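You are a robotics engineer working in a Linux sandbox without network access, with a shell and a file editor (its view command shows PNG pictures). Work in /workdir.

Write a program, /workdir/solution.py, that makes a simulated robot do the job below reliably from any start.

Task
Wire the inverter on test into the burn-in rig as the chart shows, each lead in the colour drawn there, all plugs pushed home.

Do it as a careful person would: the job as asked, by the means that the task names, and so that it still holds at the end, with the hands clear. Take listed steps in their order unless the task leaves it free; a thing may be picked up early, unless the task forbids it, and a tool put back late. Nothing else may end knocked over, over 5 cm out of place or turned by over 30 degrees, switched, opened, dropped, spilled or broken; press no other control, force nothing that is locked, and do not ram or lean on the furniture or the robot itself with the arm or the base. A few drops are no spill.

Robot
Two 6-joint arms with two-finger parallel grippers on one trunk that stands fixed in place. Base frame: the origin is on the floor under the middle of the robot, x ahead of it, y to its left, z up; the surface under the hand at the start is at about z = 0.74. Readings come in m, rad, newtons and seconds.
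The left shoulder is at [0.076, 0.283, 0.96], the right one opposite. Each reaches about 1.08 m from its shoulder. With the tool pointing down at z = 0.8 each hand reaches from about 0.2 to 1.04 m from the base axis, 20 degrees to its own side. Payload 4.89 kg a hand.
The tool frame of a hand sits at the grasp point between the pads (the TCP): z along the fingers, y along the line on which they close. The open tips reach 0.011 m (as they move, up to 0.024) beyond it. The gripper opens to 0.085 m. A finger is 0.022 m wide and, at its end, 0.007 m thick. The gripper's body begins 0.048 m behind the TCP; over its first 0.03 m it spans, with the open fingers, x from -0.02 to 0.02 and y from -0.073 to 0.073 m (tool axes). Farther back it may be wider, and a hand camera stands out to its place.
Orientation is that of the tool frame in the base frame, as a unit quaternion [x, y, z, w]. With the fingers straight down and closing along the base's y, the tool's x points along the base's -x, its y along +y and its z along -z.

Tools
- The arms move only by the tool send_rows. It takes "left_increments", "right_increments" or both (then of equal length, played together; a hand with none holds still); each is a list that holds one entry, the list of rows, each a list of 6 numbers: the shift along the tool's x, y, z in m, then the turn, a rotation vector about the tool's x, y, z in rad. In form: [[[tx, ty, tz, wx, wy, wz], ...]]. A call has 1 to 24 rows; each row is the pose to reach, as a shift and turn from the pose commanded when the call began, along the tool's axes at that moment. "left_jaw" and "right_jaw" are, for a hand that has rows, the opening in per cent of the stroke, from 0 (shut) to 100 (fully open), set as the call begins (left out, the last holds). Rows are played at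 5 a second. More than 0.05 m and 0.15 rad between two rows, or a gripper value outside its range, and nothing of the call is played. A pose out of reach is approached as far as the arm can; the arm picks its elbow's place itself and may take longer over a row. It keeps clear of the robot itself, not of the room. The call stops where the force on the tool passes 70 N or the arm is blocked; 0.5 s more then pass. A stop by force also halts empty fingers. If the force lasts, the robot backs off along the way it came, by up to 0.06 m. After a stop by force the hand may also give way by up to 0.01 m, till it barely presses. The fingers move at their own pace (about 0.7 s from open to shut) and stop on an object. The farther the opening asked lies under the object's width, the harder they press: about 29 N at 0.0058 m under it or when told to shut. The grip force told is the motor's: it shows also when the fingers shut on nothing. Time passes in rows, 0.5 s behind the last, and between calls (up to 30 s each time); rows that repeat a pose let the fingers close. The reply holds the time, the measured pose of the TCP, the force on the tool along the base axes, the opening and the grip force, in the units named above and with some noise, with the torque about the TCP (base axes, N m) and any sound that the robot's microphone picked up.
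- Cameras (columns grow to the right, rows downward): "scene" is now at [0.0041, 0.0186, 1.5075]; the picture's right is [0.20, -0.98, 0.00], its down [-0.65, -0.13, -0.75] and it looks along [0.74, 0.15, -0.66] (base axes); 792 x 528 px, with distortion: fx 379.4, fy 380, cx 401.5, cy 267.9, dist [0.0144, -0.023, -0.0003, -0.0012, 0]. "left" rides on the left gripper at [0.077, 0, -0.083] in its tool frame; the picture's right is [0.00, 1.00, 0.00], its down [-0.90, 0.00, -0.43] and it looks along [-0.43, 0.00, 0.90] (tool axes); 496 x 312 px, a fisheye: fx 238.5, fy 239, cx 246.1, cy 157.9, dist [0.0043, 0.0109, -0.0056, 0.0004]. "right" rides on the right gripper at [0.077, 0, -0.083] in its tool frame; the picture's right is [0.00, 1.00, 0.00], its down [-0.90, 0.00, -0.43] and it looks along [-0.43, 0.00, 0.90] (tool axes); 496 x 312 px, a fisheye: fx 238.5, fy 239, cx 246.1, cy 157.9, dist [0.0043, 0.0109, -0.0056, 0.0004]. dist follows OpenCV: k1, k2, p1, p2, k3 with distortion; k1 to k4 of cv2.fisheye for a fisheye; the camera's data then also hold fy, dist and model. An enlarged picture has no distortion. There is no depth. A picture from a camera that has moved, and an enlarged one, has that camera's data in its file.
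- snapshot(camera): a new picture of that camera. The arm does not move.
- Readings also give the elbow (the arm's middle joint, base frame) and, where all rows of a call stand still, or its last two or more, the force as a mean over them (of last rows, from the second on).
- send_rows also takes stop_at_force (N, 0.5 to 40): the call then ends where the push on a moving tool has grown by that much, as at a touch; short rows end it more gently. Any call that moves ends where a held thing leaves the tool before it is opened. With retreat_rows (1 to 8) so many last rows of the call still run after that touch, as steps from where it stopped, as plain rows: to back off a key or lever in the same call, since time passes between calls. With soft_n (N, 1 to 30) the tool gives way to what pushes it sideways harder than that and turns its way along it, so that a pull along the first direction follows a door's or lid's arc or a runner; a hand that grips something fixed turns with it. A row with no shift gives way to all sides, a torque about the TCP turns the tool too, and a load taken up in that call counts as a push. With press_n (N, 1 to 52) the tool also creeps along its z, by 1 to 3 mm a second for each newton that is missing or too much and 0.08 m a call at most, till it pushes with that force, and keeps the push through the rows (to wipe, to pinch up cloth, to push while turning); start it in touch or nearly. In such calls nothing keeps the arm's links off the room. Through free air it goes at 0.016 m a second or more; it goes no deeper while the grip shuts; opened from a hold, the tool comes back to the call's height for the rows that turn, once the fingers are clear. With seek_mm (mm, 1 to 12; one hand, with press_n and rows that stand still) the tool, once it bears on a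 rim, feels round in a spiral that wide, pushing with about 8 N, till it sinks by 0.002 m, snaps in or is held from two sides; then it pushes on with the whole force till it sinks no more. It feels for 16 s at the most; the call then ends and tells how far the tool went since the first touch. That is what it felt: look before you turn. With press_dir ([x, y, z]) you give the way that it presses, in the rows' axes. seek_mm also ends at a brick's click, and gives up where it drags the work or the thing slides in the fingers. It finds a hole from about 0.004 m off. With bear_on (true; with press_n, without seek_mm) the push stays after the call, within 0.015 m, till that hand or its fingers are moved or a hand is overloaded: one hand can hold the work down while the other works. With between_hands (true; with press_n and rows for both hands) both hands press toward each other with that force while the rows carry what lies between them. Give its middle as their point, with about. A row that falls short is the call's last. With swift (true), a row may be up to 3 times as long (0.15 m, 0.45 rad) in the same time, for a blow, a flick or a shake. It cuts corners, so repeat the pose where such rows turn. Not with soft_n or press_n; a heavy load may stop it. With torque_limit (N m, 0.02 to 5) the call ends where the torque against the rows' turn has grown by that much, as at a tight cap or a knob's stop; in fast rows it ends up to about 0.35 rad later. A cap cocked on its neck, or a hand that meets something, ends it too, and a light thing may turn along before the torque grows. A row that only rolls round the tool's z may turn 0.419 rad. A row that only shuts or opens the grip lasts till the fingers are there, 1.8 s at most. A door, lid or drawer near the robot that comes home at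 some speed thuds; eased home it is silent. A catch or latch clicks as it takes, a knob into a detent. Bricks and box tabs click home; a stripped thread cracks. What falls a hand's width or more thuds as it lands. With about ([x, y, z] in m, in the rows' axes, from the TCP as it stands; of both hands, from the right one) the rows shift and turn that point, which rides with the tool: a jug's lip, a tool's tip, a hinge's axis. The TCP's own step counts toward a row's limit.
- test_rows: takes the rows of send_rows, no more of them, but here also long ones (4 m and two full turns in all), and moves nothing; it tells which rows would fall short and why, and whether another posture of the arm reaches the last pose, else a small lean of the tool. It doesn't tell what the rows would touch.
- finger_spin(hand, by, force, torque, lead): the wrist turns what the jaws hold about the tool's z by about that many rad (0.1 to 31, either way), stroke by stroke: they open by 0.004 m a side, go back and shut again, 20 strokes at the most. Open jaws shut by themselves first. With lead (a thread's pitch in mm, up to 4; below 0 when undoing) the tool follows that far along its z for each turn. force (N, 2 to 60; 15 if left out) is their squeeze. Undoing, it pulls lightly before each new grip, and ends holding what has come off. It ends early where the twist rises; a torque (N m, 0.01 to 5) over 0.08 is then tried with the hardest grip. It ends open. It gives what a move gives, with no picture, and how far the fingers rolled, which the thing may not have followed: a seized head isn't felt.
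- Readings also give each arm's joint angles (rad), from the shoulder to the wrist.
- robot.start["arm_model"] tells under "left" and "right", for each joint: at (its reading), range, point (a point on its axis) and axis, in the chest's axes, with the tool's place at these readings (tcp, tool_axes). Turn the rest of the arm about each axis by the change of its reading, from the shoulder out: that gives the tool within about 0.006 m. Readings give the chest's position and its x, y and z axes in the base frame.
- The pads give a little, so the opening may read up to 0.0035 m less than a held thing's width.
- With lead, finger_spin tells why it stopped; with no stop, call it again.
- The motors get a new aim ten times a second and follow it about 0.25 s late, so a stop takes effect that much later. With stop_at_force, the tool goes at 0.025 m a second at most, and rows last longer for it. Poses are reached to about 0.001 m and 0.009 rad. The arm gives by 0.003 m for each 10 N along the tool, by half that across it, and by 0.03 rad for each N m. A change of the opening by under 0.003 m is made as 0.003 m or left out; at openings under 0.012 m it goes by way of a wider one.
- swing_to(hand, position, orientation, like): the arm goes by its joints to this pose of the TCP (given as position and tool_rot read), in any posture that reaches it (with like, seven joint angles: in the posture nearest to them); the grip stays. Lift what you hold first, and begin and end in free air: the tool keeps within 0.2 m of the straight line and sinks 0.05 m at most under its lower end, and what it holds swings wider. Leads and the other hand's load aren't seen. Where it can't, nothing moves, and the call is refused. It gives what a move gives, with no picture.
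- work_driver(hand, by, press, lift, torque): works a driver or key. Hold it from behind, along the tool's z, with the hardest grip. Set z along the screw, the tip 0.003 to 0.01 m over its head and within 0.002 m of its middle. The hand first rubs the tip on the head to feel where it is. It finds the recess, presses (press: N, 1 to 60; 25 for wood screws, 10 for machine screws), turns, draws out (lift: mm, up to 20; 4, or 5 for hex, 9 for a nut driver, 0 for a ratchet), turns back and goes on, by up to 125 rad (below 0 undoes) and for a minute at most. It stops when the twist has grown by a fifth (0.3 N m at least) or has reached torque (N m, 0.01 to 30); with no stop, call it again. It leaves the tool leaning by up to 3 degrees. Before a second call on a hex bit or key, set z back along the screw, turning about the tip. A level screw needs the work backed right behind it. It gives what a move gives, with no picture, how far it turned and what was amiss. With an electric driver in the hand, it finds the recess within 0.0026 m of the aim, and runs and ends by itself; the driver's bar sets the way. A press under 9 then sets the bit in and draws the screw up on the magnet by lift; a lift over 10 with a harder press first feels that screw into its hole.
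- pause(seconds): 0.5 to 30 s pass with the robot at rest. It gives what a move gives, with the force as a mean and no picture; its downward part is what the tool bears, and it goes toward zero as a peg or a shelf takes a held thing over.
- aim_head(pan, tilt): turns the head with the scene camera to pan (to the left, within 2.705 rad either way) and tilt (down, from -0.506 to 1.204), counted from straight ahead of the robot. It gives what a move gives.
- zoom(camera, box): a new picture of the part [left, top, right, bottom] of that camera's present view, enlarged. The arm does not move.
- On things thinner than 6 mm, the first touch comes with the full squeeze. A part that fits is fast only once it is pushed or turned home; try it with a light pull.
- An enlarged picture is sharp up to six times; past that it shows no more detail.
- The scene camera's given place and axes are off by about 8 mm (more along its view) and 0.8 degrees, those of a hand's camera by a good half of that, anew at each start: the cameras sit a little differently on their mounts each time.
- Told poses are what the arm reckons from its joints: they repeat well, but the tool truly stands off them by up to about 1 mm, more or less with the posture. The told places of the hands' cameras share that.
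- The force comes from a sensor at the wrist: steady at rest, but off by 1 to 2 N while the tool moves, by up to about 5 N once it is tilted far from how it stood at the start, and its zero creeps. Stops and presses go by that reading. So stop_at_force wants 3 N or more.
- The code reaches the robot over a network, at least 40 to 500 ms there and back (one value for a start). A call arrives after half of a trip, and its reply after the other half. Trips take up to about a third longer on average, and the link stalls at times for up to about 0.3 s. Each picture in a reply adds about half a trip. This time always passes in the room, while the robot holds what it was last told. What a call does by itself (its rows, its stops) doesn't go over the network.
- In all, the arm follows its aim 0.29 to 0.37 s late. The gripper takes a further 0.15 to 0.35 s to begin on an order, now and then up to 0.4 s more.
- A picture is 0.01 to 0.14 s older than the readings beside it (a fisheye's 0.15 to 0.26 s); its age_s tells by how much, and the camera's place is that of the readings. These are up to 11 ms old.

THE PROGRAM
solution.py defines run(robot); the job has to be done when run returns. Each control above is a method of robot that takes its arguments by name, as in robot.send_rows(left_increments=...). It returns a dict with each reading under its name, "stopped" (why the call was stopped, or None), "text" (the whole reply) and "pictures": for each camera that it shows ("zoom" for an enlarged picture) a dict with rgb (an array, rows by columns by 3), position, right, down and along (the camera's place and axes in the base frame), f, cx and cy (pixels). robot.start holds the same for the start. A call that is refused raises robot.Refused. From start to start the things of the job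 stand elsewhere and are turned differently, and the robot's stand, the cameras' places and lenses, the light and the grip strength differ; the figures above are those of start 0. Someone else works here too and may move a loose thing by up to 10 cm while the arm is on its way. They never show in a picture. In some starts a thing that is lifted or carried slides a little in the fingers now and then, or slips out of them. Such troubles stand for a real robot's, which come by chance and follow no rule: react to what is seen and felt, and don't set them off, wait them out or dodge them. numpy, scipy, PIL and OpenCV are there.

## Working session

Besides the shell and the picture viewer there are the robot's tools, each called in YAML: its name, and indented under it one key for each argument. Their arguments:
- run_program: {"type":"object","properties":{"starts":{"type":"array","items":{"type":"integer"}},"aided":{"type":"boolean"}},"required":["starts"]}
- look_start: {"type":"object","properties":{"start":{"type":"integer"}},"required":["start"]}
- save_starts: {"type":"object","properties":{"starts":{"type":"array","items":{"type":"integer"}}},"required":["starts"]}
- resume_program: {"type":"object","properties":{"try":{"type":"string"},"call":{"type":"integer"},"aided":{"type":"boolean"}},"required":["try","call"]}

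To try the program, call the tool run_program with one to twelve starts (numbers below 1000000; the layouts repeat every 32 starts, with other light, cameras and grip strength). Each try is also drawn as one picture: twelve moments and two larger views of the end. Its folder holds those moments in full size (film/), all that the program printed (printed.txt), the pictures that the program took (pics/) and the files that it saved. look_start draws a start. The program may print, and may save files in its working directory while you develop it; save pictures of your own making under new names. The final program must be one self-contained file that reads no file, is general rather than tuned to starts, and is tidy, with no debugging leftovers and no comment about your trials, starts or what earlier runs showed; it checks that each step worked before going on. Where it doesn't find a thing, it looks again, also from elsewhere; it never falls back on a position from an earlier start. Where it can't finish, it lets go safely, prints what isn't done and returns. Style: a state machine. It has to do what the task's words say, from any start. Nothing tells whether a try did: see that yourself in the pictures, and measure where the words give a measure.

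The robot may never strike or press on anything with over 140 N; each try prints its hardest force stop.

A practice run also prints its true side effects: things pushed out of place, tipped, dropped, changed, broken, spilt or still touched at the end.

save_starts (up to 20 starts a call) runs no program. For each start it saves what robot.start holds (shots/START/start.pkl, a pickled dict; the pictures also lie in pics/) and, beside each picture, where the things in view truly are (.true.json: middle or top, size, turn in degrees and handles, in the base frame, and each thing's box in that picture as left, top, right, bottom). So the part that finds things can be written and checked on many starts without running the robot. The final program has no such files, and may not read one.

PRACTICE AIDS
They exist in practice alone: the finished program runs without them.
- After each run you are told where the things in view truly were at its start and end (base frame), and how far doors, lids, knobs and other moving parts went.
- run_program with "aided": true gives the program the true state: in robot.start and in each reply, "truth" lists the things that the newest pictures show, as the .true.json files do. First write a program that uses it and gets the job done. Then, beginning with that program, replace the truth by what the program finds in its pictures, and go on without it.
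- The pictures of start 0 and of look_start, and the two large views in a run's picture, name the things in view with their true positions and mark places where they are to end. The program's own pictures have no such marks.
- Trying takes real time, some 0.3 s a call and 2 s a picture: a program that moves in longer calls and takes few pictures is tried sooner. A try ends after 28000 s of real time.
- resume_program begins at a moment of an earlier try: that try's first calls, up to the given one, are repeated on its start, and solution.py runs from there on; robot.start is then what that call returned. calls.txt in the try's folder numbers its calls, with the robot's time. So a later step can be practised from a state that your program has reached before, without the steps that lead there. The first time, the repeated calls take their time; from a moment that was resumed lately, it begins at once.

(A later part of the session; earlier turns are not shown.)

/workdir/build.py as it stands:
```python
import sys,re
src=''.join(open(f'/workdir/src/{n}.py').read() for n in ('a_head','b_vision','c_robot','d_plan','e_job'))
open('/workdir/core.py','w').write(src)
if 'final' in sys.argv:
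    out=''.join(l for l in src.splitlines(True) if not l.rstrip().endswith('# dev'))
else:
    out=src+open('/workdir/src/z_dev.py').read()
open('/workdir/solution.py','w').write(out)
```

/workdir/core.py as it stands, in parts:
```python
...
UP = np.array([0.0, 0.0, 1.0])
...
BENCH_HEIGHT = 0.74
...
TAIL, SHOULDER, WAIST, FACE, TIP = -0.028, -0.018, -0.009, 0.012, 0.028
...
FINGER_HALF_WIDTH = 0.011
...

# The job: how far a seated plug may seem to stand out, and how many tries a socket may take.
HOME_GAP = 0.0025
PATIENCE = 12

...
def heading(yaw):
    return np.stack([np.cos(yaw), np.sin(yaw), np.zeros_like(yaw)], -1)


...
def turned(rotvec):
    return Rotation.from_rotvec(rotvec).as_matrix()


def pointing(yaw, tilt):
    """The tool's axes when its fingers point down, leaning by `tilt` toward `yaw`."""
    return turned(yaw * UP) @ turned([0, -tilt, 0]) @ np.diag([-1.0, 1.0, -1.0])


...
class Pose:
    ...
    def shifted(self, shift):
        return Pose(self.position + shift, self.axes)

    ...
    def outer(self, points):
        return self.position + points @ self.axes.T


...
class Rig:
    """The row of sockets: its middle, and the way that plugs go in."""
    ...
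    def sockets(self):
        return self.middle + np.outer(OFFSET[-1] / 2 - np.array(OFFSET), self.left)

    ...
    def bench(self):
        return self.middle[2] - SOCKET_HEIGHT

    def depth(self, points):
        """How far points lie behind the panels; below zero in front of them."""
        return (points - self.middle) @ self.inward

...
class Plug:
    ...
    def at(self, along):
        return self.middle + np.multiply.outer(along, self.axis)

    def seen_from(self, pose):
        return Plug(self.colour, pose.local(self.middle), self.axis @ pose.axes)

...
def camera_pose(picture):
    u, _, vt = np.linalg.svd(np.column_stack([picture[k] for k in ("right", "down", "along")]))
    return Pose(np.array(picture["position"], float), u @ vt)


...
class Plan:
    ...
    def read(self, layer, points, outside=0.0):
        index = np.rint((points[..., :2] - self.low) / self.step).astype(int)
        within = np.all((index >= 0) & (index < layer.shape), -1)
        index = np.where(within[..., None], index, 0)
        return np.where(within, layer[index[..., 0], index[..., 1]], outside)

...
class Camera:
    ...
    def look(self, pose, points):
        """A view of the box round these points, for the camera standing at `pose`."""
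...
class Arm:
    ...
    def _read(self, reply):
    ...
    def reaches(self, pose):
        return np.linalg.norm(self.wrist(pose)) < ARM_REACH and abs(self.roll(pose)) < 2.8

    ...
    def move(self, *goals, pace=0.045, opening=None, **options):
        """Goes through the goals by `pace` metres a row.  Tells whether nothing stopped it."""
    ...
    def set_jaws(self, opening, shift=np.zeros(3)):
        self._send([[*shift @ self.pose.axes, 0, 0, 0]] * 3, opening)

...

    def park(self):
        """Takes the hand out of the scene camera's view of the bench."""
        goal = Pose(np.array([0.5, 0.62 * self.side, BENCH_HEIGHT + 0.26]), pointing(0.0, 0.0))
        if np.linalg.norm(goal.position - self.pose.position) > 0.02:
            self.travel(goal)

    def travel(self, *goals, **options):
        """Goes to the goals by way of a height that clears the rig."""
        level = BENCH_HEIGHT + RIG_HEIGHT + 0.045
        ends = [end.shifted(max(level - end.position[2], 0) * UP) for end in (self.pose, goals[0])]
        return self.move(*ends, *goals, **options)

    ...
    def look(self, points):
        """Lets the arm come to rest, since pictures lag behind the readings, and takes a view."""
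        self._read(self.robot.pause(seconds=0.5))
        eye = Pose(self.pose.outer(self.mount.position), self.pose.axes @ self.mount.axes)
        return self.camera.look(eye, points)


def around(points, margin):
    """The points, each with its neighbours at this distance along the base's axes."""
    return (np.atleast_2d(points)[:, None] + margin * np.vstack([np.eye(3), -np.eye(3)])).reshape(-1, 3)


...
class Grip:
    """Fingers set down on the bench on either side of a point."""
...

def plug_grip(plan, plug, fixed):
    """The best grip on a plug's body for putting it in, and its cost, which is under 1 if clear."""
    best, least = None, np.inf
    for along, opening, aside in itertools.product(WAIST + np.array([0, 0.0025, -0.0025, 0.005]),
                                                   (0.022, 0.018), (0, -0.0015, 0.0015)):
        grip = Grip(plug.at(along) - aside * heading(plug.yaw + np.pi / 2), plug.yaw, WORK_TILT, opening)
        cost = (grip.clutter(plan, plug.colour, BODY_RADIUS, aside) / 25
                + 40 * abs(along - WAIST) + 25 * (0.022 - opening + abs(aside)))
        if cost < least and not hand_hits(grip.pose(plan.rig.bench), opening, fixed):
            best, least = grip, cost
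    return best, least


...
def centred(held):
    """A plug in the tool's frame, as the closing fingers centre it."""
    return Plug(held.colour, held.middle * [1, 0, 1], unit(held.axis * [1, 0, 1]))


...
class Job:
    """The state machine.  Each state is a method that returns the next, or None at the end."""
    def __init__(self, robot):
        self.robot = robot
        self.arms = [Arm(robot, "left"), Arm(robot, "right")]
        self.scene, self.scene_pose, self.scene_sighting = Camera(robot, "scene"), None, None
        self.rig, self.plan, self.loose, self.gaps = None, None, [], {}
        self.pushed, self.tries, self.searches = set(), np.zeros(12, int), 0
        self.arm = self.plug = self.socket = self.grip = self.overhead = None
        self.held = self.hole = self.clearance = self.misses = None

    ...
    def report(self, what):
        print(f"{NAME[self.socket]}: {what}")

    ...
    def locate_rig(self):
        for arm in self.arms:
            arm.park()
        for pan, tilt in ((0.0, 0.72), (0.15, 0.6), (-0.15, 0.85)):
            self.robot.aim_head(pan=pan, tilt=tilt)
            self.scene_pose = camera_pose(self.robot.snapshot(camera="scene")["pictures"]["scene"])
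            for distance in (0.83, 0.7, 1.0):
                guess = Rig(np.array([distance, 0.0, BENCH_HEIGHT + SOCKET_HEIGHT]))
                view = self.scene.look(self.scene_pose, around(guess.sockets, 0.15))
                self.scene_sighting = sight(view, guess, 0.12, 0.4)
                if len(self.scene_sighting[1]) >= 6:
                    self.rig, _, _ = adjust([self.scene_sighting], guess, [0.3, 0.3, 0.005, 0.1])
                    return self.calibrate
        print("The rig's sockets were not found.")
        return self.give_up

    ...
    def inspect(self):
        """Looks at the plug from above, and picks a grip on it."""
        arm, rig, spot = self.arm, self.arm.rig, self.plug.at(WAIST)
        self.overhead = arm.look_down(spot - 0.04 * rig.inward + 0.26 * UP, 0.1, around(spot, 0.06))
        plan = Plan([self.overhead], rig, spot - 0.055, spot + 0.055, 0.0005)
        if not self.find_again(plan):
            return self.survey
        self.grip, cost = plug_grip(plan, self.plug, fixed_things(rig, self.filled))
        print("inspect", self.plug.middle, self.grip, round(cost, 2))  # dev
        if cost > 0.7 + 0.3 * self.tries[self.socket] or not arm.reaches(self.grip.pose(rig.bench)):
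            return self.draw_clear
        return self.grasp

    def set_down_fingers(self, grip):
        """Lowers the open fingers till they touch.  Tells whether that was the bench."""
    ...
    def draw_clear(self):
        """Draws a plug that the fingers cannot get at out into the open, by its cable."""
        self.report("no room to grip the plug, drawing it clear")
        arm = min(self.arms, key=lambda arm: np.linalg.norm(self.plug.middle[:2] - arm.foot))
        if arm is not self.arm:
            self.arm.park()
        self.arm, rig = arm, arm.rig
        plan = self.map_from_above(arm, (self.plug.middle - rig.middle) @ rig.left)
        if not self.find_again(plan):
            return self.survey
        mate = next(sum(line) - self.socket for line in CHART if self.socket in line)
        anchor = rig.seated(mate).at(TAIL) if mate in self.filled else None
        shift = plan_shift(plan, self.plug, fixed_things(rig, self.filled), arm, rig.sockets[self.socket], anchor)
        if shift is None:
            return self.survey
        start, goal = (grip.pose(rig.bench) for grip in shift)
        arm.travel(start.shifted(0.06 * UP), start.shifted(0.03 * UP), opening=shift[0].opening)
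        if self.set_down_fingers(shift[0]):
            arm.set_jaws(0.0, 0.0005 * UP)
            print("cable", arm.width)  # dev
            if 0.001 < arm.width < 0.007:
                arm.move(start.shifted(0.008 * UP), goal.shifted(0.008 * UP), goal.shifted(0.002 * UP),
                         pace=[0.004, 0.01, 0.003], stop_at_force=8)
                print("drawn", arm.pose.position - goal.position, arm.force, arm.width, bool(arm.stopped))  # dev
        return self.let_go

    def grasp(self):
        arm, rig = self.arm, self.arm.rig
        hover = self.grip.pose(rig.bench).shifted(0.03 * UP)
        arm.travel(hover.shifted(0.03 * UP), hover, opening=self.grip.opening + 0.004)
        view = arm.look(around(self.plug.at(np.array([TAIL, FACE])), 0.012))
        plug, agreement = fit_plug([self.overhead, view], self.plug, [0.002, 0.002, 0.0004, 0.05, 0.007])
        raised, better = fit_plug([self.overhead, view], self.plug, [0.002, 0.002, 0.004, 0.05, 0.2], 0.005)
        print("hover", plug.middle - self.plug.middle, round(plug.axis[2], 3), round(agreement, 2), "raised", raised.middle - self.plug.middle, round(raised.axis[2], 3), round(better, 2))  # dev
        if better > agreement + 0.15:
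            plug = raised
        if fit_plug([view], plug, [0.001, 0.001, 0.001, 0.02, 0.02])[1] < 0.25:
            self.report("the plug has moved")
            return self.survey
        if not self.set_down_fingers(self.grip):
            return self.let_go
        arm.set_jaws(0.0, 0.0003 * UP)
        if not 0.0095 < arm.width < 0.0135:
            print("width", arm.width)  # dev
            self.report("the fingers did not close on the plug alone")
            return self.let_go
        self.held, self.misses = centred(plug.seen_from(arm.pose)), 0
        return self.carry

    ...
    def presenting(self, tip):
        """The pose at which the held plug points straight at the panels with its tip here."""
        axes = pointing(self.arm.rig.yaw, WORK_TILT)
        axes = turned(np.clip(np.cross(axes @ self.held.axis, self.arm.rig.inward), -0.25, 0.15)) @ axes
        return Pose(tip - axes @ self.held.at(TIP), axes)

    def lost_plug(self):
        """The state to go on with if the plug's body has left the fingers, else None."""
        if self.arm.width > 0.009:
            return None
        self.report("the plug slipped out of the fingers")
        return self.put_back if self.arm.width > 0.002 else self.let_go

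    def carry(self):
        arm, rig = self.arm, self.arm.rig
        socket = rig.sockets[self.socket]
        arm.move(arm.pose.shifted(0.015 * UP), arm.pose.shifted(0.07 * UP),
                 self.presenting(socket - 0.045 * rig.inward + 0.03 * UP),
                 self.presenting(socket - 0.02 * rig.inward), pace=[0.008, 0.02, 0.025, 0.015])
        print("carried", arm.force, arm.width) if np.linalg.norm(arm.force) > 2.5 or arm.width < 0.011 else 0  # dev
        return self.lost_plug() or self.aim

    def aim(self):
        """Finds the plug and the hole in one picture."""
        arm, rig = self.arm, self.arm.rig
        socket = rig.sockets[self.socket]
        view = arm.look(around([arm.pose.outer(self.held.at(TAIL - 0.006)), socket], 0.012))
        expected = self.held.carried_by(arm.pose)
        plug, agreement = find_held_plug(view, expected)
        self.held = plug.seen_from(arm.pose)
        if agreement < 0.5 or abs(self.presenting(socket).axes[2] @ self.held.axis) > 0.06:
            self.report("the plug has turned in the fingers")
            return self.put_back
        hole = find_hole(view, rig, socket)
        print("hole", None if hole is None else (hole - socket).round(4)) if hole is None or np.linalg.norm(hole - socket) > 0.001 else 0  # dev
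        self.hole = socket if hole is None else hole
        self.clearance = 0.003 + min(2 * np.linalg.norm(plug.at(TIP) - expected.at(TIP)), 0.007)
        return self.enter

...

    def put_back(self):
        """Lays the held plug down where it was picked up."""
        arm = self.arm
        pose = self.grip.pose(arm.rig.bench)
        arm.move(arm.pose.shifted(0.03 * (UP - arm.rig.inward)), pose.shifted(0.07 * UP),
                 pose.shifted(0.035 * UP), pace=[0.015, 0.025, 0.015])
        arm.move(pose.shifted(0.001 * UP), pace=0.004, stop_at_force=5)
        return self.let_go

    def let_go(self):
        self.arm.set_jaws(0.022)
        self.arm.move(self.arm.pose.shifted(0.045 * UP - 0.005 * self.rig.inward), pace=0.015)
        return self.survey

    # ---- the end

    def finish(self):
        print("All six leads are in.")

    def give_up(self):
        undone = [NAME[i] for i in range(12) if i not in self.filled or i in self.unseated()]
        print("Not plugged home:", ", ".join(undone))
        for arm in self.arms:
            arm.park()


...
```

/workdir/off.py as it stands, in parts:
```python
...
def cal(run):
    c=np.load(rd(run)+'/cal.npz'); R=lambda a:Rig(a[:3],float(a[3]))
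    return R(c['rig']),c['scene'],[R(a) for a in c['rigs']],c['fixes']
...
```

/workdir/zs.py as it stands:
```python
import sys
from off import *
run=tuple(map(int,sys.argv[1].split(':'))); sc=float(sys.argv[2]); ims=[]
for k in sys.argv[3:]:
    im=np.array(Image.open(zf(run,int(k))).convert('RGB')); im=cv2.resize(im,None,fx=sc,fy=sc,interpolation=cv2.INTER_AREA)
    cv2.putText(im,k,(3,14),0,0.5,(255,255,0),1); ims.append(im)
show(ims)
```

View /workdir/v/a.png

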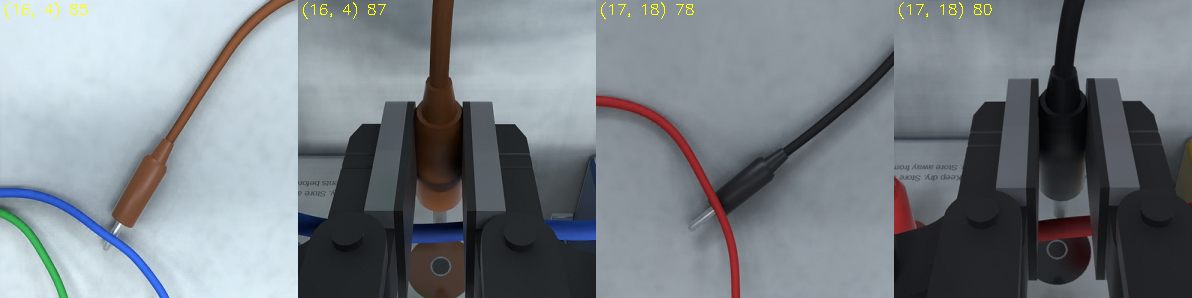

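```bash
cd /workdir && python - <<'E'
p='src/d_plan.py'; s=open(p).read()
s=s.replace('''def plug_grip(plan, plug, fixed):''','''def overlain(plan, plug):
    """For how many millimetres cables lie over a plug's front and pin, where it would lift them."""
    along = np.arange(WAIST + FINGER_HALF_WIDTH, TIP - 0.001, 0.001)
    shares = {name: plan.read(layer, plug.at(along)) for name, layer in plan.shares.items()}
    shares[plug.colour] = shares[plug.colour] * (along > FACE + 0.003)
    return np.sum(sum(shares.values()) > 0.6)


def plug_grip(plan, plug, fixed):''')
s=s.replace('''            best, least = grip, cost
    return best, least
''','''            best, least = grip, cost
    return best, least + 0.35 * overlain(plan, plug)
''')
open(p,'w').write(s)

p='src/a_head.py'; s=open(p).read()
s=s.replace('''# The job: how far a seated plug may seem to stand out, and how many tries a socket may take.
HOME_GAP = 0.0025
''','''# The job: how far a seated plug may seem to stand out, the pull that tells of a caught cable,
# and how many tries a socket may take.
HOME_GAP = 0.0025
SNAG_FORCE = 9
''')
open(p,'w').write(s)

p='src/c_robot.py'; s=open(p).read()
s=s.replace('''    def park(self):
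        """Takes the hand out of the scene camera's view of the bench."""
        goal = Pose(np.array([0.5, 0.62 * self.side, BENCH_HEIGHT + 0.26]), pointing(0.0, 0.0))
        if np.linalg.norm(goal.position - self.pose.position) > 0.02:
            self.travel(goal)
''','''    def park(self, **options):
        """Takes the hand out of the scene camera's view of the bench.  Tells whether it got there."""
        goal = Pose(np.array([0.5, 0.62 * self.side, BENCH_HEIGHT + 0.26]), pointing(0.0, 0.0))
        return np.linalg.norm(goal.position - self.pose.position) < 0.02 or self.travel(goal, **options)
''')
open(p,'w').write(s)

p='src/e_job.py'; s=open(p).read()
s=s.replace('''        self.pushed, self.tries, self.searches = set(), np.zeros(12, int), 0
''','''        self.pushed, self.snags, self.tries, self.searches = set(), set(), np.zeros(12, int), 0
''')
s=s.replace('''        if cost > 0.7 + 0.3 * self.tries[self.socket] or not arm.reaches(self.grip.pose(rig.bench)):
            return self.draw_clear
''','''        if (cost > 0.7 + 0.3 * self.tries[self.socket] or self.socket in self.snags
                or not arm.reaches(self.grip.pose(rig.bench))):
            self.snags.discard(self.socket)
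            return self.draw_clear
''')
s=s.replace('''                print("drawn", arm.pose.position - goal.position, arm.force, arm.width, bool(arm.stopped))  # dev
        return self.let_go''','''                print("drawn", arm.pose.position - goal.position, arm.force, arm.width, bool(arm.stopped))  # dev
        return self.withdraw''')
s=s.replace('''        if not self.set_down_fingers(self.grip):
            return self.let_go''','''        if not self.set_down_fingers(self.grip):
            return self.withdraw''')
s=s.replace('''            self.report("the fingers did not close on the plug alone")
            return self.let_go''','''            self.report("the fingers did not close on the plug alone")
            return self.withdraw''')
old=s[s.index('    def carry(self):'):s.index('    def aim(self):')]
new='''    def snagged(self):
        """The state to go on with if a pull stopped the last move, else None."""
        if not self.arm.stopped:
            return None
        self.report("a cable holds the hand back")
        self.snags.add(self.socket)
        return self.put_back

    def carry(self):
        arm, rig = self.arm, self.arm.rig
        socket = rig.sockets[self.socket]
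        if arm.move(arm.pose.shifted(0.012 * UP), pace=0.006):
            arm.move(arm.pose.shifted(0.055 * UP), self.presenting(socket - 0.045 * rig.inward + 0.03 * UP),
                     self.presenting(socket - 0.02 * rig.inward), pace=0.02, stop_at_force=SNAG_FORCE)
        print("carried", arm.force, arm.width) if np.linalg.norm(arm.force) > 2.5 or arm.width < 0.011 else 0  # dev
        return self.lost_plug() or self.snagged() or self.aim

'''
s=s.replace(old,new)
old=s[s.index('    def put_back(self):'):s.index('    # ---- the end')]
new='''    def put_back(self):
        """Lays the held plug down where it was picked up."""
        arm, rig = self.arm, self.arm.rig
        pose = self.grip.pose(rig.bench)
        back = np.clip(rig.depth(arm.pose.outer(self.held.at(TIP))) + 0.045, 0, 0.03)
        arm.move(arm.pose.shifted(back * (UP - rig.inward)), pose.shifted(0.065 * UP), pose.shifted(0.035 * UP),
                 pace=0.02, stop_at_force=SNAG_FORCE)
        arm.move(pose.shifted(0.001 * UP), pace=0.004, stop_at_force=5)
        return self.withdraw

    def let_go(self):
        self.arm.set_jaws(0.022)
        self.arm.move(self.arm.pose.shifted(0.045 * UP - 0.005 * self.rig.inward), pace=0.015)
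        return self.survey

    def withdraw(self):
        """Lets go among the cables, and takes the hand away slowly in case one hangs on it."""
        arm, start = self.arm, self.arm.pose
        arm.set_jaws(0.022)
        if arm.move(start.shifted(0.008 * UP), pace=0.004) and arm.park(stop_at_force=SNAG_FORCE):
            return self.survey
        print("HOOKED", arm.pose.position, arm.force)  # dev
        return self.give_up

'''
s=s.replace(old,new)
open(p,'w').write(s)
E
python build.py && python ev_cost.py | head -34
cat > exp3.py <<'E'

def run(robot):
    import pickle
    np.set_printoptions(precision=4, suppress=True, linewidth=250)
    class Spy:
        start, Refused = pickle.load(open("/workdir/shots/15/start.pkl", "rb")), robot.Refused
        def __getattr__(s, name):
            def call(**k):
                r = getattr(robot, name)(**k)
                if r.get("stopped"): print("   STOP", r["stopped"][:150], r["right_ft_force"], r["right_position"])
                return r
            return call
    spy = Spy(); job = Job(spy)
    c = np.load("/workdir/runs/017_start15/cal.npz"); R = lambda a: Rig(a[:3], float(a[3]))
    job.rig, job.scene.fix = R(c["rig"]), c["scene"]
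    for arm, r, f in zip(job.arms, c["rigs"], c["fixes"]): arm.rig, arm.camera.fix = R(r), f
    for a in job.arms: a._read(robot.start)
    job.scene_pose = camera_pose(spy.snapshot(camera="scene")["pictures"]["scene"])
    job.arm = arm = job.arms[1]; job.socket = 10; rig = arm.rig
    job.grip = Grip(np.array([0.7594, -0.0622, 0.7457]), -0.2902, 0.25, 0.022)
    job.held = centred(Plug("blue", np.array([0.7639, -0.0613, 0.746]), heading(-0.2902)).seen_from(job.grip.pose(rig.bench)))
    job.pushed = set(range(12)); job.misses = 0
    def pic():
        arm.look(around(arm.pose.position, 0.05)); job.scene.look(job.scene_pose, around(arm.pose.position, 0.09))
E
cat core.py exp3.py > solution.py; cat >> solution.py <<'E'
    state = job.carry
    for _ in range(14):
        print("[", state.__name__, arm.pose.position, arm.force)
        name = state.__name__
        state = state()
        if name in ("carry", "put_back"): pic()
        if state is None or name == "push": break
E
```

```text
(9.2, 2.16, (16, 5), 90, 'brown', 'draw_clear')
(9.04, 0.3, (17, 12), 83, 'brown', 'grasp')
(7.84, 0.76, (17, 15), 56, 'blue', 'grasp')
(6.86, 2.08, (17, 13), 79, 'brown', 'draw_clear')
(6.36, 0.04, (16, 4), 62, 'red', 'grasp')
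(5.53, 0.52, (17, 15), 44, 'green', 'grasp')
(5.31, 2.06, (17, 17), 78, 'green', 'draw_clear')
(4.64, inf, (17, 10), 85, 'blue', 'draw_clear')
(4.22, 2.5, (17, 15), 93, 'black', 'draw_clear')
(3.9, 2.38, (17, 13), 95, 'brown', 'draw_clear')
(3.36, 3.92, (16, 5), 79, 'brown', 'draw_clear')
(3.1, 2.7, (17, 19), 38, 'blue', 'draw_clear')
(2.5, 3.42, (17, 13), 74, 'brown', 'draw_clear')
(2.46, inf, (17, 19), 73, 'green', 'draw_clear')
(2.41, inf, (17, 12), 56, 'blue', 'draw_clear')
(2.36, 2.8, (16, 6), 49, 'red', 'draw_clear')
(2.34, 1.7, (17, 14), 80, 'blue', 'draw_clear')
(2.08, 2.64, (17, 17), 61, 'red', 'draw_clear')
(1.96, 2.24, (17, 12), 61, 'blue', 'draw_clear')
(1.75, 0.0, (16, 4), 85, 'brown', 'grasp')
(1.75, 0.0, (17, 18), 78, 'black', 'grasp')
(1.66, 1.9, (17, 13), 90, 'brown', 'draw_clear')
(1.56, 1.96, (17, 18), 49, 'brown', 'draw_clear')
(1.02, 1.14, (16, 6), 66, 'brown', 'draw_clear')
(0.94, 1.06, (16, 4), 80, 'brown', 'draw_clear')
(0.8, 0.0, (17, 15), 63, 'blue', 'grasp')
(0.7, 0.78, (17, 19), 49, 'blue', 'grasp')
(0.62, 0.62, (16, 4), 74, 'brown', 'grasp')
(0.58, 1.02, (17, 8), 74, 'red', 'draw_clear')
(0.44, inf, (17, 18), 20, 'blue', 'draw_clear')
(0.42, 0.04, (17, 17), 72, 'green', 'grasp')
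(0.42, 0.46, (17, 19), 84, 'black', 'grasp')
(0.35, 0.0, (17, 18), 66, 'green', 'grasp')
(0.24, 0.36, (17, 11), 67, 'brown', 'grasp')
```

resume_program:
  try: "017_start15"
  call: 231

```text
start 15: the program ran to its end; ended at 427 s after 15 calls; force stops 0; side effects: none; picture: runs/018_start15/film.png
truly, at the start (base frame, m): red test lead middle [0.618, 0.308, 0.743]; red banana plug middle [0.727, 0.344, 0.746], turned -88.0 degrees; red banana plug middle [0.729, 0.28, 0.746], turned -88.0 degrees; black test lead middle [0.583, 0.137, 0.742]; black banana plug middle [0.698, 0.146, 0.746], turned -102.0 degrees; black banana plug middle [0.684, 0.084, 0.746], turned -102.0 degrees; red test lead middle [0.677, 0.114, 0.745]; red banana plug middle [0.786, 0.133, 0.746], turned -93.0 degrees; red banana plug middle [0.783, 0.069, 0.746], turned -93.0 degrees; brown test lead middle [0.636, -0.191, 0.744]; brown banana plug middle [0.747, -0.142, 0.746], turned -80.0 degrees; brown banana plug middle [0.741, -0.2, 0.746], turned -76.0 degrees; blue test lead middle [0.667, 0.001, 0.743]; blue banana plug middle [0.782, 0.0, 0.746], turned -106.0 degrees; blue banana plug middle [0.764, -0.061, 0.746], turned -106.0 degrees; green test lead middle [0.648, -0.276, 0.744]
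truly, at the end (base frame, m): red test lead middle [0.715, 0.254, 0.761]; red banana plug middle [0.821, 0.324, 0.782], turned -90.0 degrees; red banana plug middle [0.821, 0.183, 0.782], turned -90.0 degrees; black test lead middle [0.583, 0.137, 0.742]; black banana plug middle [0.698, 0.146, 0.746], turned -102.0 degrees; black banana plug middle [0.684, 0.084, 0.746], turned -102.0 degrees; red test lead middle [0.677, 0.114, 0.745]; red banana plug middle [0.786, 0.133, 0.746], turned -93.0 degrees; red banana plug middle [0.783, 0.069, 0.746], turned -93.0 degrees; brown test lead middle [0.74, -0.146, 0.777]; brown banana plug middle [0.821, -0.051, 0.782], turned -91.0 degrees; brown banana plug middle [0.821, -0.221, 0.782], turned -90.0 degrees; blue test lead middle [0.665, -0.008, 0.743]; blue banana plug middle [0.782, 0.0, 0.746], turned -104.0 degrees; blue banana plug middle [0.764, -0.063, 0.746], turned -106.0 degrees; green test lead middle [0.719, -0.233, 0.761]
[ carry [ 0.7543 -0.0607  0.7661] [0.3 0.  0.2]
   STOP stopped in row 5 (right hand): the force on the tool changed by as much as was asked; the commanded pose now lies on the row's line, as far along as t [0.7, 1.8, -4.0] [0.7543, -0.0831, 0.8324]
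carried [ 0.7  1.8 -4. ] 0.012
load N: a cable holds the hand back
[ put_back [ 0.7548 -0.0826  0.833 ] [ 0.6  1.6 -3.7]
[ withdraw [ 0.7545 -0.0609  0.7667] [ 0.6 -0.8  0.1]
   STOP stopped in row 2 (right hand): the force on the tool changed by as much as was asked; the commanded pose now lies on the row's line, as far along as t [3.7, 0.6, -4.8] [0.7562, -0.06, 0.8169]
HOOKED [ 0.7562 -0.06    0.8169] [ 3.7  0.6 -4.8]
[ give_up [ 0.7562 -0.06    0.8169] [ 3.7  0.6 -4.8]
Not plugged home: supply +, supply -, ammeter IN, ammeter OUT, inverter DC-, inverter DC+, inverter L, inverter N, inverter EARTH, load L, load N, load EARTH
```

```bash
cd /workdir && python zs.py 18:15 0.9 0 1 2 3; ls runs/018_start15/film runs/018_start15/pics
```

```text
runs/018_start15/film:
00_0s.png
01_22s.png
02_41s.png
03_73s.png
04_96s.png
05_125s.png
06_157s.png
07_189s.png
08_242s.png
09_306s.png
10_360s.png
11_427s.png

runs/018_start15/pics:
270_scene.json
270_scene.png
274_zoom.json
274_zoom.png
275_zoom.json
275_zoom.png
279_zoom.json
279_zoom.png
280_zoom.json
280_zoom.png
```

View /workdir/v/a.png

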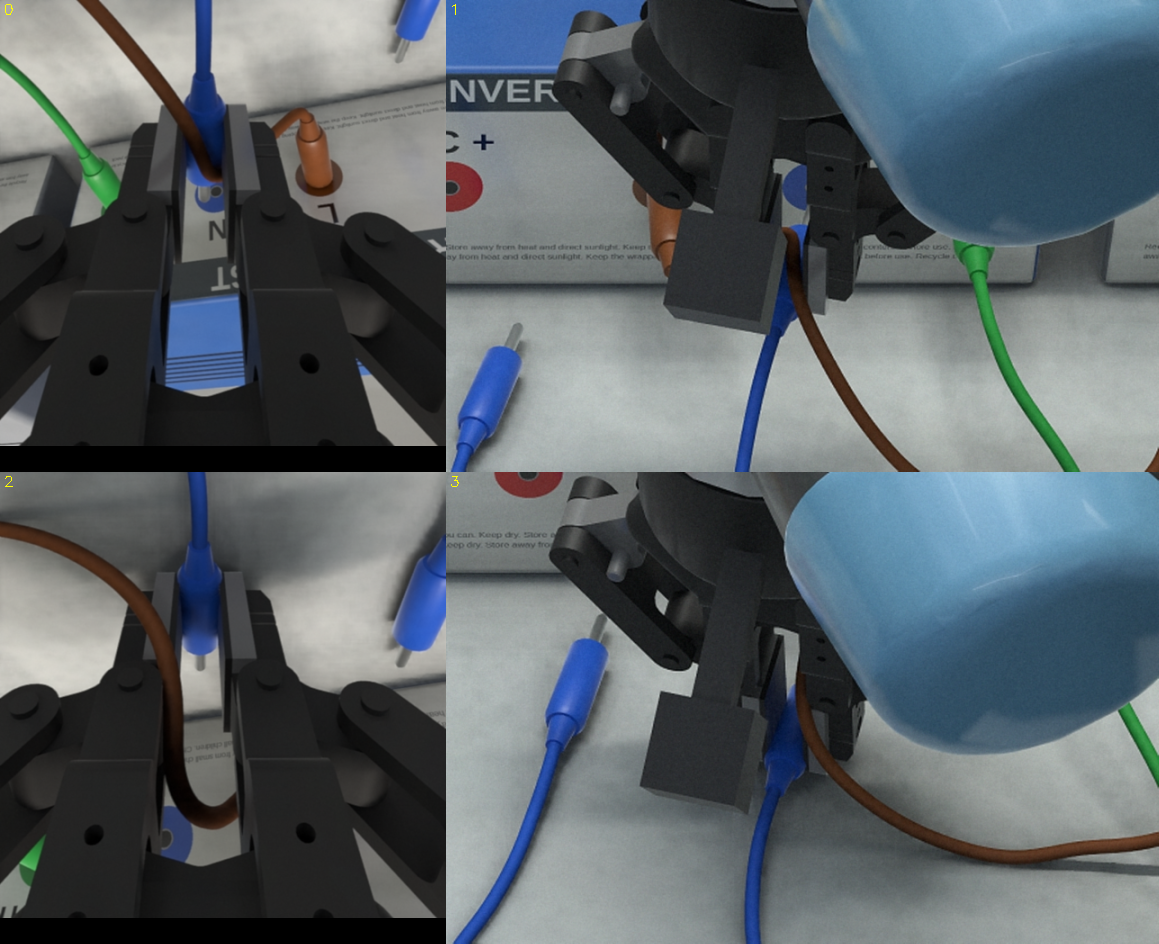

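```bash
cd /workdir && tail -22 runs/018_start15/calls.txt; cat core.py exp3.py > solution.py; cat >> solution.py <<'E'
    arm._read(spy.pause(seconds=0.5))
    start = job.grip.pose(rig.bench).shifted(0.008 * UP)
    print("force", arm.force, arm.pose.position)
    pic()
    def rise(tag):
        ok = arm.move(arm.pose.shifted(0.15 * UP), pace=0.01, stop_at_force=9)
        print(tag, ok, arm.pose.position, arm.force); pic(); return ok
    arm.move(start.shifted(0.015 * UP), pace=0.01)
    arm.set_jaws(0.0); pic()
    if rise("closed"): return
    arm.move(start.shifted(0.015 * UP), pace=0.01)
    arm.set_jaws(0.06); pic()
    if rise("open"): return
    for turn in (0.8, -0.8):
        arm.move(Pose(start.position + 0.015 * UP, turned(turn * UP) @ start.axes), pace=0.01, opening=0.03, stop_at_force=9); pic()
        if rise(f"turn {turn}"): return
E
```

```text
225 390.2 s pause
226 390.4 s zoom
227 393.4 s send_rows
228 394.6 s pause
229 394.8 s zoom
230 398.4 s send_rows
231 400.4 s send_rows
232 400.6 s snapshot
233 402.1 s send_rows
234 406.4 s send_rows
235 407.6 s pause
236 407.9 s zoom
237 408.2 s zoom
238 411.6 s send_rows
239 414.5 s send_rows
240 415.6 s pause
241 415.8 s zoom
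242 416.1 s zoom
243 418.1 s send_rows
244 419.5 s send_rows
245 422.4 s send_rows
246 426.9 s send_rows
```

resume_program:
  try: "018_start15"
  call: 245

```text
start 15: the program ran to its end; ended at 449 s after 23 calls; force stops 0; side effects: none; picture: runs/019_start15/film.png
truly, at the start (base frame, m): red test lead middle [0.618, 0.308, 0.743]; red banana plug middle [0.727, 0.344, 0.746], turned -88.0 degrees; red banana plug middle [0.729, 0.28, 0.746], turned -88.0 degrees; black test lead middle [0.583, 0.137, 0.742]; black banana plug middle [0.698, 0.146, 0.746], turned -102.0 degrees; black banana plug middle [0.684, 0.084, 0.746], turned -102.0 degrees; red test lead middle [0.677, 0.114, 0.745]; red banana plug middle [0.786, 0.133, 0.746], turned -93.0 degrees; red banana plug middle [0.783, 0.069, 0.746], turned -93.0 degrees; brown test lead middle [0.636, -0.191, 0.744]; brown banana plug middle [0.747, -0.142, 0.746], turned -80.0 degrees; brown banana plug middle [0.741, -0.2, 0.746], turned -76.0 degrees; blue test lead middle [0.667, 0.001, 0.743]; blue banana plug middle [0.782, 0.0, 0.746], turned -106.0 degrees; blue banana plug middle [0.764, -0.061, 0.746], turned -106.0 degrees; green test lead middle [0.648, -0.276, 0.744]
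truly, at the end (base frame, m): red test lead middle [0.715, 0.254, 0.761]; red banana plug middle [0.821, 0.324, 0.782], turned -90.0 degrees; red banana plug middle [0.821, 0.183, 0.782], turned -90.0 degrees; black test lead middle [0.583, 0.137, 0.742]; black banana plug middle [0.698, 0.146, 0.746], turned -102.0 degrees; black banana plug middle [0.684, 0.084, 0.746], turned -102.0 degrees; red test lead middle [0.677, 0.114, 0.745]; red banana plug middle [0.786, 0.133, 0.746], turned -93.0 degrees; red banana plug middle [0.783, 0.069, 0.746], turned -93.0 degrees; brown test lead middle [0.74, -0.147, 0.777]; brown banana plug middle [0.821, -0.051, 0.782], turned -89.0 degrees; brown banana plug middle [0.821, -0.221, 0.782], turned -90.0 degrees; blue test lead middle [0.665, -0.008, 0.743]; blue banana plug middle [0.782, 0.0, 0.746], turned -104.0 degrees; blue banana plug middle [0.764, -0.063, 0.746], turned -106.0 degrees; green test lead middle [0.719, -0.233, 0.761]
force [ 3.   0.1 -4. ] [ 0.756  -0.06    0.8166]
   STOP stopped in row 2 (right hand): the force on the tool changed by as much as was asked; the commanded pose now lies on the row's line, as far along as t [3.8, 0.8, -4.4] [0.7544, -0.0609, 0.7946]
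closed False [ 0.7544 -0.0609  0.7946] [ 3.8  0.8 -4.4]
open True [ 0.7529 -0.0613  0.9406] [ 0.1 -0.7 -1.3]
```

```bash
cd /workdir && python zs.py 19:15 0.6 0 2 4 6 8 1 3 5 7 9
```

```text
(no output)
```

View /workdir/v/a.png

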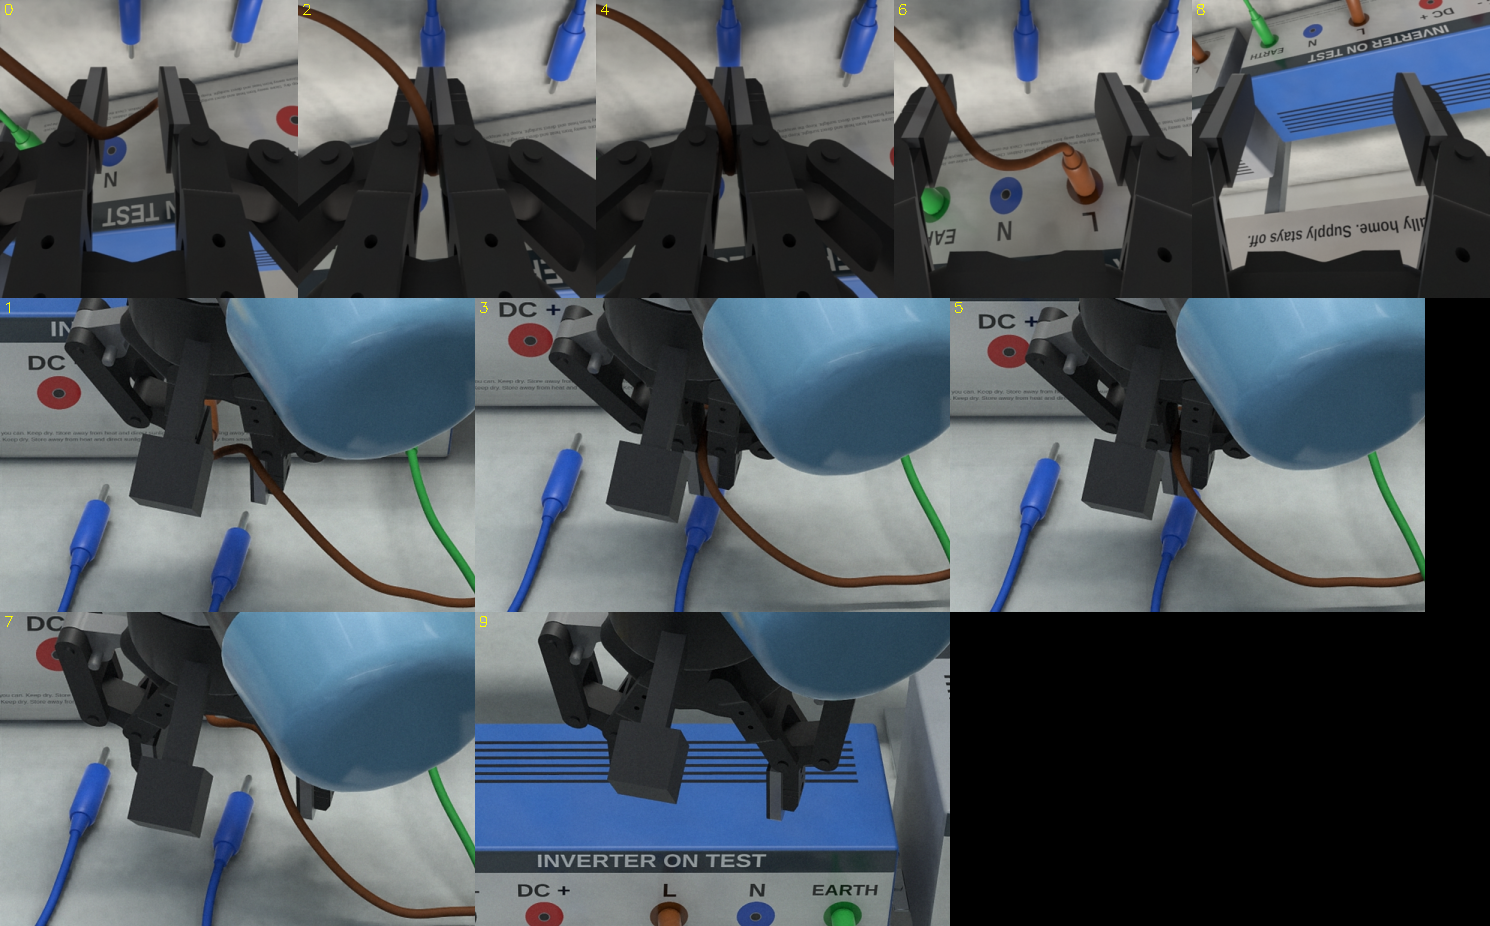

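```bash
cd /workdir && python - <<'E'
p='src/e_job.py'; s=open(p).read()
old=s[s.index('    def withdraw(self):'):s.index('    # ---- the end')]
new='''    def withdraw(self):
        """Lets go among the cables and leaves slowly.  One that hangs on a finger gets slack and room."""
        arm, start = self.arm, self.arm.pose
        arm.set_jaws(0.022)
        for opening, turn in ((0.022, 0.0), (0.06, 0.0), (0.06, 0.6), (0.06, -0.6)):
            low = Pose(start.position + 0.02 * UP, turned(turn * UP) @ start.axes)
            above = low.shifted(max(arm.pose.position[2] - low.position[2], 0) * UP)
            arm.move(above, low, pace=0.02, stop_at_force=SNAG_FORCE)
            if arm.park(opening=opening, stop_at_force=SNAG_FORCE):
                return self.survey
            self.report("a cable hangs on the fingers")
        return self.give_up

'''
s=s.replace(old,new)
s=s.replace('''        for arm in self.arms:
            arm.park()


def run''','''        for arm in self.arms:
            arm.park(stop_at_force=SNAG_FORCE)


def run''')
open(p,'w').write(s)
E
python build.py; cat core.py exp3.py > solution.py; cat >> solution.py <<'E'
    state = job.carry
    for _ in range(30):
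        print("[", state.__name__, arm.pose.position, arm.force)
        name = state.__name__
        state = state()
        if state is None or name == "push": break
E
```

```text
(no output)
```

resume_program:
  try: "017_start15"
  call: 231

```text
start 15: the program ran to its end; ended at 562 s after 52 calls; force stops 0; side effects: rig blue neutral lead a is still touched; picture: runs/020_start15/film.png
truly, at the start (base frame, m): red test lead middle [0.618, 0.308, 0.743]; red banana plug middle [0.727, 0.344, 0.746], turned -88.0 degrees; red banana plug middle [0.729, 0.28, 0.746], turned -88.0 degrees; black test lead middle [0.583, 0.137, 0.742]; black banana plug middle [0.698, 0.146, 0.746], turned -102.0 degrees; black banana plug middle [0.684, 0.084, 0.746], turned -102.0 degrees; red test lead middle [0.677, 0.114, 0.745]; red banana plug middle [0.786, 0.133, 0.746], turned -93.0 degrees; red banana plug middle [0.783, 0.069, 0.746], turned -93.0 degrees; brown test lead middle [0.636, -0.191, 0.744]; brown banana plug middle [0.747, -0.142, 0.746], turned -80.0 degrees; brown banana plug middle [0.741, -0.2, 0.746], turned -76.0 degrees; blue test lead middle [0.667, 0.001, 0.743]; blue banana plug middle [0.782, 0.0, 0.746], turned -106.0 degrees; blue banana plug middle [0.764, -0.061, 0.746], turned -106.0 degrees; green test lead middle [0.648, -0.276, 0.744]
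truly, at the end (base frame, m): red test lead middle [0.715, 0.254, 0.761]; red banana plug middle [0.821, 0.324, 0.782], turned -90.0 degrees; red banana plug middle [0.821, 0.183, 0.782], turned -90.0 degrees; black test lead middle [0.583, 0.137, 0.742]; black banana plug middle [0.698, 0.146, 0.746], turned -102.0 degrees; black banana plug middle [0.684, 0.084, 0.746], turned -102.0 degrees; red test lead middle [0.677, 0.114, 0.745]; red banana plug middle [0.786, 0.133, 0.746], turned -93.0 degrees; red banana plug middle [0.783, 0.069, 0.746], turned -93.0 degrees; brown test lead middle [0.739, -0.147, 0.775]; brown banana plug middle [0.821, -0.051, 0.782], turned -90.0 degrees; brown banana plug middle [0.821, -0.221, 0.782], turned -90.0 degrees; blue test lead middle [0.687, -0.098, 0.774]; blue banana plug middle [0.821, -0.097, 0.782], turned -90.0 degrees; blue banana plug middle [0.734, -0.028, 0.746], turned -46.0 degrees; green test lead middle [0.719, -0.233, 0.761]
, -0.0591,  0.7457]), yaw=np.float64(-0.2780368326217748), tilt=0.25, opening=0.018) 2.9
[ draw_clear [ 0.8008 -0.0605  0.9298] [ 0.  -0.5  0. ]
load N: no room to grip the plug, drawing it clear
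shift plan 1.84 Grip(point=array([ 0.726 , -0.0535,  0.7457]), yaw=np.float64(-0.25108812825135507), tilt=0.0, opening=0.018) Grip(point=array([ 0.696 , -0.0235,  0.7457]), yaw=np.float64(-0.25108812825135507), tilt=0.0, opening=0.018)
   STOP stopped in row 13 (right hand): the force on the tool changed by as much as was asked; the commanded pose now lies on the row's line, as far along as  [-0.4, -0.1, 1.2] [0.7257, -0.0535, 0.7641]
touch [-0.0003  0.      0.0004] True
cable 0.0029
drawn [-0.0001  0.0008  0.0024] [ 0.1 -0.7  0.5] 0.0029 False
[ withdraw [ 0.6959 -0.0227  0.7661] [ 0.1 -0.7  0.5]
[ survey [ 0.502  -0.6215  0.996 ] [ 0.6  0.2 -0.1]
filled {0: np.float64(0.7), 2: np.float64(1.4), 6: np.float64(0.4), 8: np.float64(0.8), 9: np.float64(0.8), 11: np.float64(0.5)}
   loose black [(array([0.685, 0.083]), -12, np.float64(0.98)), (array([0.698, 0.146]), -12, np.float64(0.69))]
[ choose [ 0.502  -0.6215  0.996 ] [ 0.6  0.2 -0.1]
== 7 right [ 0.782  -0.0009  0.7453] -14 [(np.float64(3.3), 3), (np.float64(3.4), 5), (np.float64(3.0), 1), (np.float64(2.9), 4), (np.float64(2.7), 7), (np.float64(2.4), 10)]
[ inspect [ 0.502  -0.6215  0.996 ] [ 0.6  0.2 -0.1]
inspect [ 0.7816 -0.0007  0.7457] Grip(point=array([0.7729, 0.0015, 0.7457]), yaw=np.float64(-0.24320808496147436), tilt=0.25, opening=0.022) 0.0
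[ grasp [0.8187 0.0018 0.9303] [-0.2 -0.6 -0.5]
hover [-0.0001  0.0001  0.0008] 0.003 0.9 raised [-0.0002  0.0001  0.0011] 0.005 0.94
   STOP stopped in row 13 (right hand): the force on the tool changed by as much as was asked; the commanded pose now lies on the row's line, as far along as  [-0.3, -0.5, 0.3] [0.7684, 0.0023, 0.7657]
touch [ 0.0005 -0.0004  0.    ] True
[ carry [0.7683 0.0023 0.7659] [-0.1 -0.8  0.4]
[ aim [ 0.7716 -0.0974  0.8014] [-0.5 -0.5 -0.7]
held [ 0.  -0.  -0.4] [-0.003 -0.014] 0.94 | slid [-0.  -0.  -0.5] [-0.003 -0.018] 0.94
[ enter [ 0.7716 -0.0974  0.8014] [-0.8 -0.1 -0.9]
enter 0.0089 [-4.1 -0.4 -0.4] False
[ push [ 0.8001 -0.0972  0.8011] [-4.1 -0.4 -0.4]
   drive [ 1.  -0.4 -0. ] [-9.2 -0.5  0.5] 0.012 False
   drive [ 2.  -0.5 -0. ] [-13.3  -1.6  -0.7] 0.012 False
   drive [ 3.  -0.4  0.2] [-18.2   0.5  -0.3] 0.012 False
   drive [ 7.3 -0.4  0.2] [-13.7  -0.3  -1.1] 0.012 True
   drive [ 7.6 -0.4  0.4] [-19.4  -0.1   0.2] 0.012 True
```

```bash
cd /workdir && head -20 runs/020_start15/printed.txt | cut -c1-200; python build.py final; python -m pyflakes solution.py 2>&1 | head; awk 'length>110 {print FILENAME": "FNR": "length}' solution.py; wc -l solution.py; python - <<'E'
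import ast,re,collections
s=open('/workdir/solution.py').read(); t=ast.parse(s)
names=[n.name for n in ast.walk(t) if isinstance(n,(ast.FunctionDef,ast.ClassDef))]
for n in t.body:
    if isinstance(n,ast.Assign):
        for x in ast.walk(n.targets[0]):
            if isinstance(x,ast.Name): names.append(x.id)
for n in set(names):
    if len(re.findall(r'\b'+n+r'\b',s))<2: print('unused',n)
for a in set(re.findall(r'self\.(\w+)',s)):
    if len(re.findall(r'\.'+a+r'\b',s))<2 and a not in names: print('attr once',a)
E
grep -n "print" solution.py
```

```text
[ carry [ 0.7543 -0.0607  0.7661] [0.3 0.  0.2]
   STOP stopped in row 5 (right hand): the force on the tool changed by as much as was asked; the commanded pose now lies on the row's line, as far along as t [1.1, 1.0, -3.1] [0.7544, -0.0832, 0.8322
carried [ 1.1  1.  -3.1] 0.012
load N: a cable holds the hand back
[ put_back [ 0.7544 -0.0832  0.8322] [ 1.1  1.  -3.1]
[ withdraw [ 0.7546 -0.0609  0.7664] [ 0.3 -0.7 -0.1]
   STOP stopped in row 1 (right hand): the force on the tool changed by as much as was asked; the commanded pose now lies on the row's line, as far along as t [4.6, 0.4, -4.1] [0.7555, -0.0605, 0.812]
load N: a cable hangs on the fingers
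   STOP stopped in row 1 (right hand): the force on the tool changed by as much as was asked; the commanded pose now lies on the row's line, as far along as t [-0.1, -0.8, -0.4] [0.754, -0.0614, 0.796
load N: a cable hangs on the fingers
[ survey [ 0.5017 -0.6206  1.0014] [ 0.4  0.1 -0.2]
filled {0: np.float64(0.8), 2: np.float64(1.4), 6: np.float64(0.2), 8: np.float64(1.0), 9: np.float64(0.7), 11: np.float64(0.5)}
[ choose [ 0.5017 -0.6206  1.0014] [ 0.4  0.1 -0.2]
== 10 right [ 0.7639 -0.064   0.7453] -16 [(np.float64(3.3), 3), (np.float64(3.4), 5), (np.float64(3.0), 1), (np.float64(2.9), 4), (np.float64(2.7), 7), (np.float64(2.4), 10)]
[ inspect [ 0.5017 -0.6206  1.0014] [ 0.4  0.1 -0.2]
inspect [ 0.7636 -0.0637  0.7457] Grip(point=array([ 0.7529, -0.0591,  0.7457]), yaw=np.float64(-0.2780368326217748), tilt=0.25, opening=0.018) 2.9
[ draw_clear [ 0.8008 -0.0605  0.9298] [ 0.  -0.5  0. ]
load N: no room to grip the plug, drawing it clear
shift plan 1.84 Grip(point=array([ 0.726 , -0.0535,  0.7457]), yaw=np.float64(-0.25108812825135507), tilt=0.0, opening=0.018) Grip(point=array([ 0.696 , -0.0235,  0.7457]), yaw=np.float64(-0.251088128
   STOP stopped in row 13 (right hand): the force on the tool changed by as much as was asked; the commanded pose now lies on the row's line, as far along as  [-0.4, -0.1, 1.2] [0.7257, -0.0535, 0.764
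python3.13: No module named pyflakes
solution.py: 1012: 118
solution.py: 1084: 111
solution.py: 1177: 113
solution.py: 1223: 114
solution.py: 1368: 112
1404 solution.py
1042:                print(f"The robot refused a call: {refusal}")
1047:        print(f"{NAME[self.socket]}: {what}")
1064:        print("The rig's sockets were not found.")
1071:                print(f"The {arm.name} hand's camera did not find the sockets.")
1394:        print("All six leads are in.")
1398:        print("Not plugged home:", ", ".join(undone))
```

```bash
cd /workdir && python - <<'E'
p='src/e_job.py'; s=open(p).read()
s=s.replace('''            if arm.park(opening=opening, stop_at_force=SNAG_FORCE):''','''            arm.set_jaws(opening)
            if arm.park(stop_at_force=SNAG_FORCE):''')
open(p,'w').write(s)
E
python build.py final; awk 'length>108 {print FNR": "$0}' solution.py
```

```text
1012:             crosses = any(0 < (mate.middle - plug.middle)[1] * np.sign(way[1]) < abs(way[1]) + 0.01 for mate in plugs)
1084:             pose = Pose(rig.on_bench(-back, left * arm.side, height), pointing(rig.yaw + yaw * arm.side, tilt))
1122:         views = [self.scene.look(self.scene_pose, [rig.on_bench(depth, left + side) for side in (-0.21, 0.21)
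1177:         gaps = {found: np.linalg.norm(found.middle - self.plug.middle) for found in plan.plugs(self.plug.colour)}
1182:         self.plug, _ = fit_plug([self.overhead], min(gaps, key=gaps.get), [0.002, 0.002, 0.0002, 0.1, 0.005])
1223:         shift = plan_shift(plan, self.plug, fixed_things(rig, self.filled), arm, rig.sockets[self.socket], anchor)
1368:         arm.move(arm.pose.shifted(back * (UP - rig.inward)), pose.shifted(0.065 * UP), pose.shifted(0.035 * UP),
```

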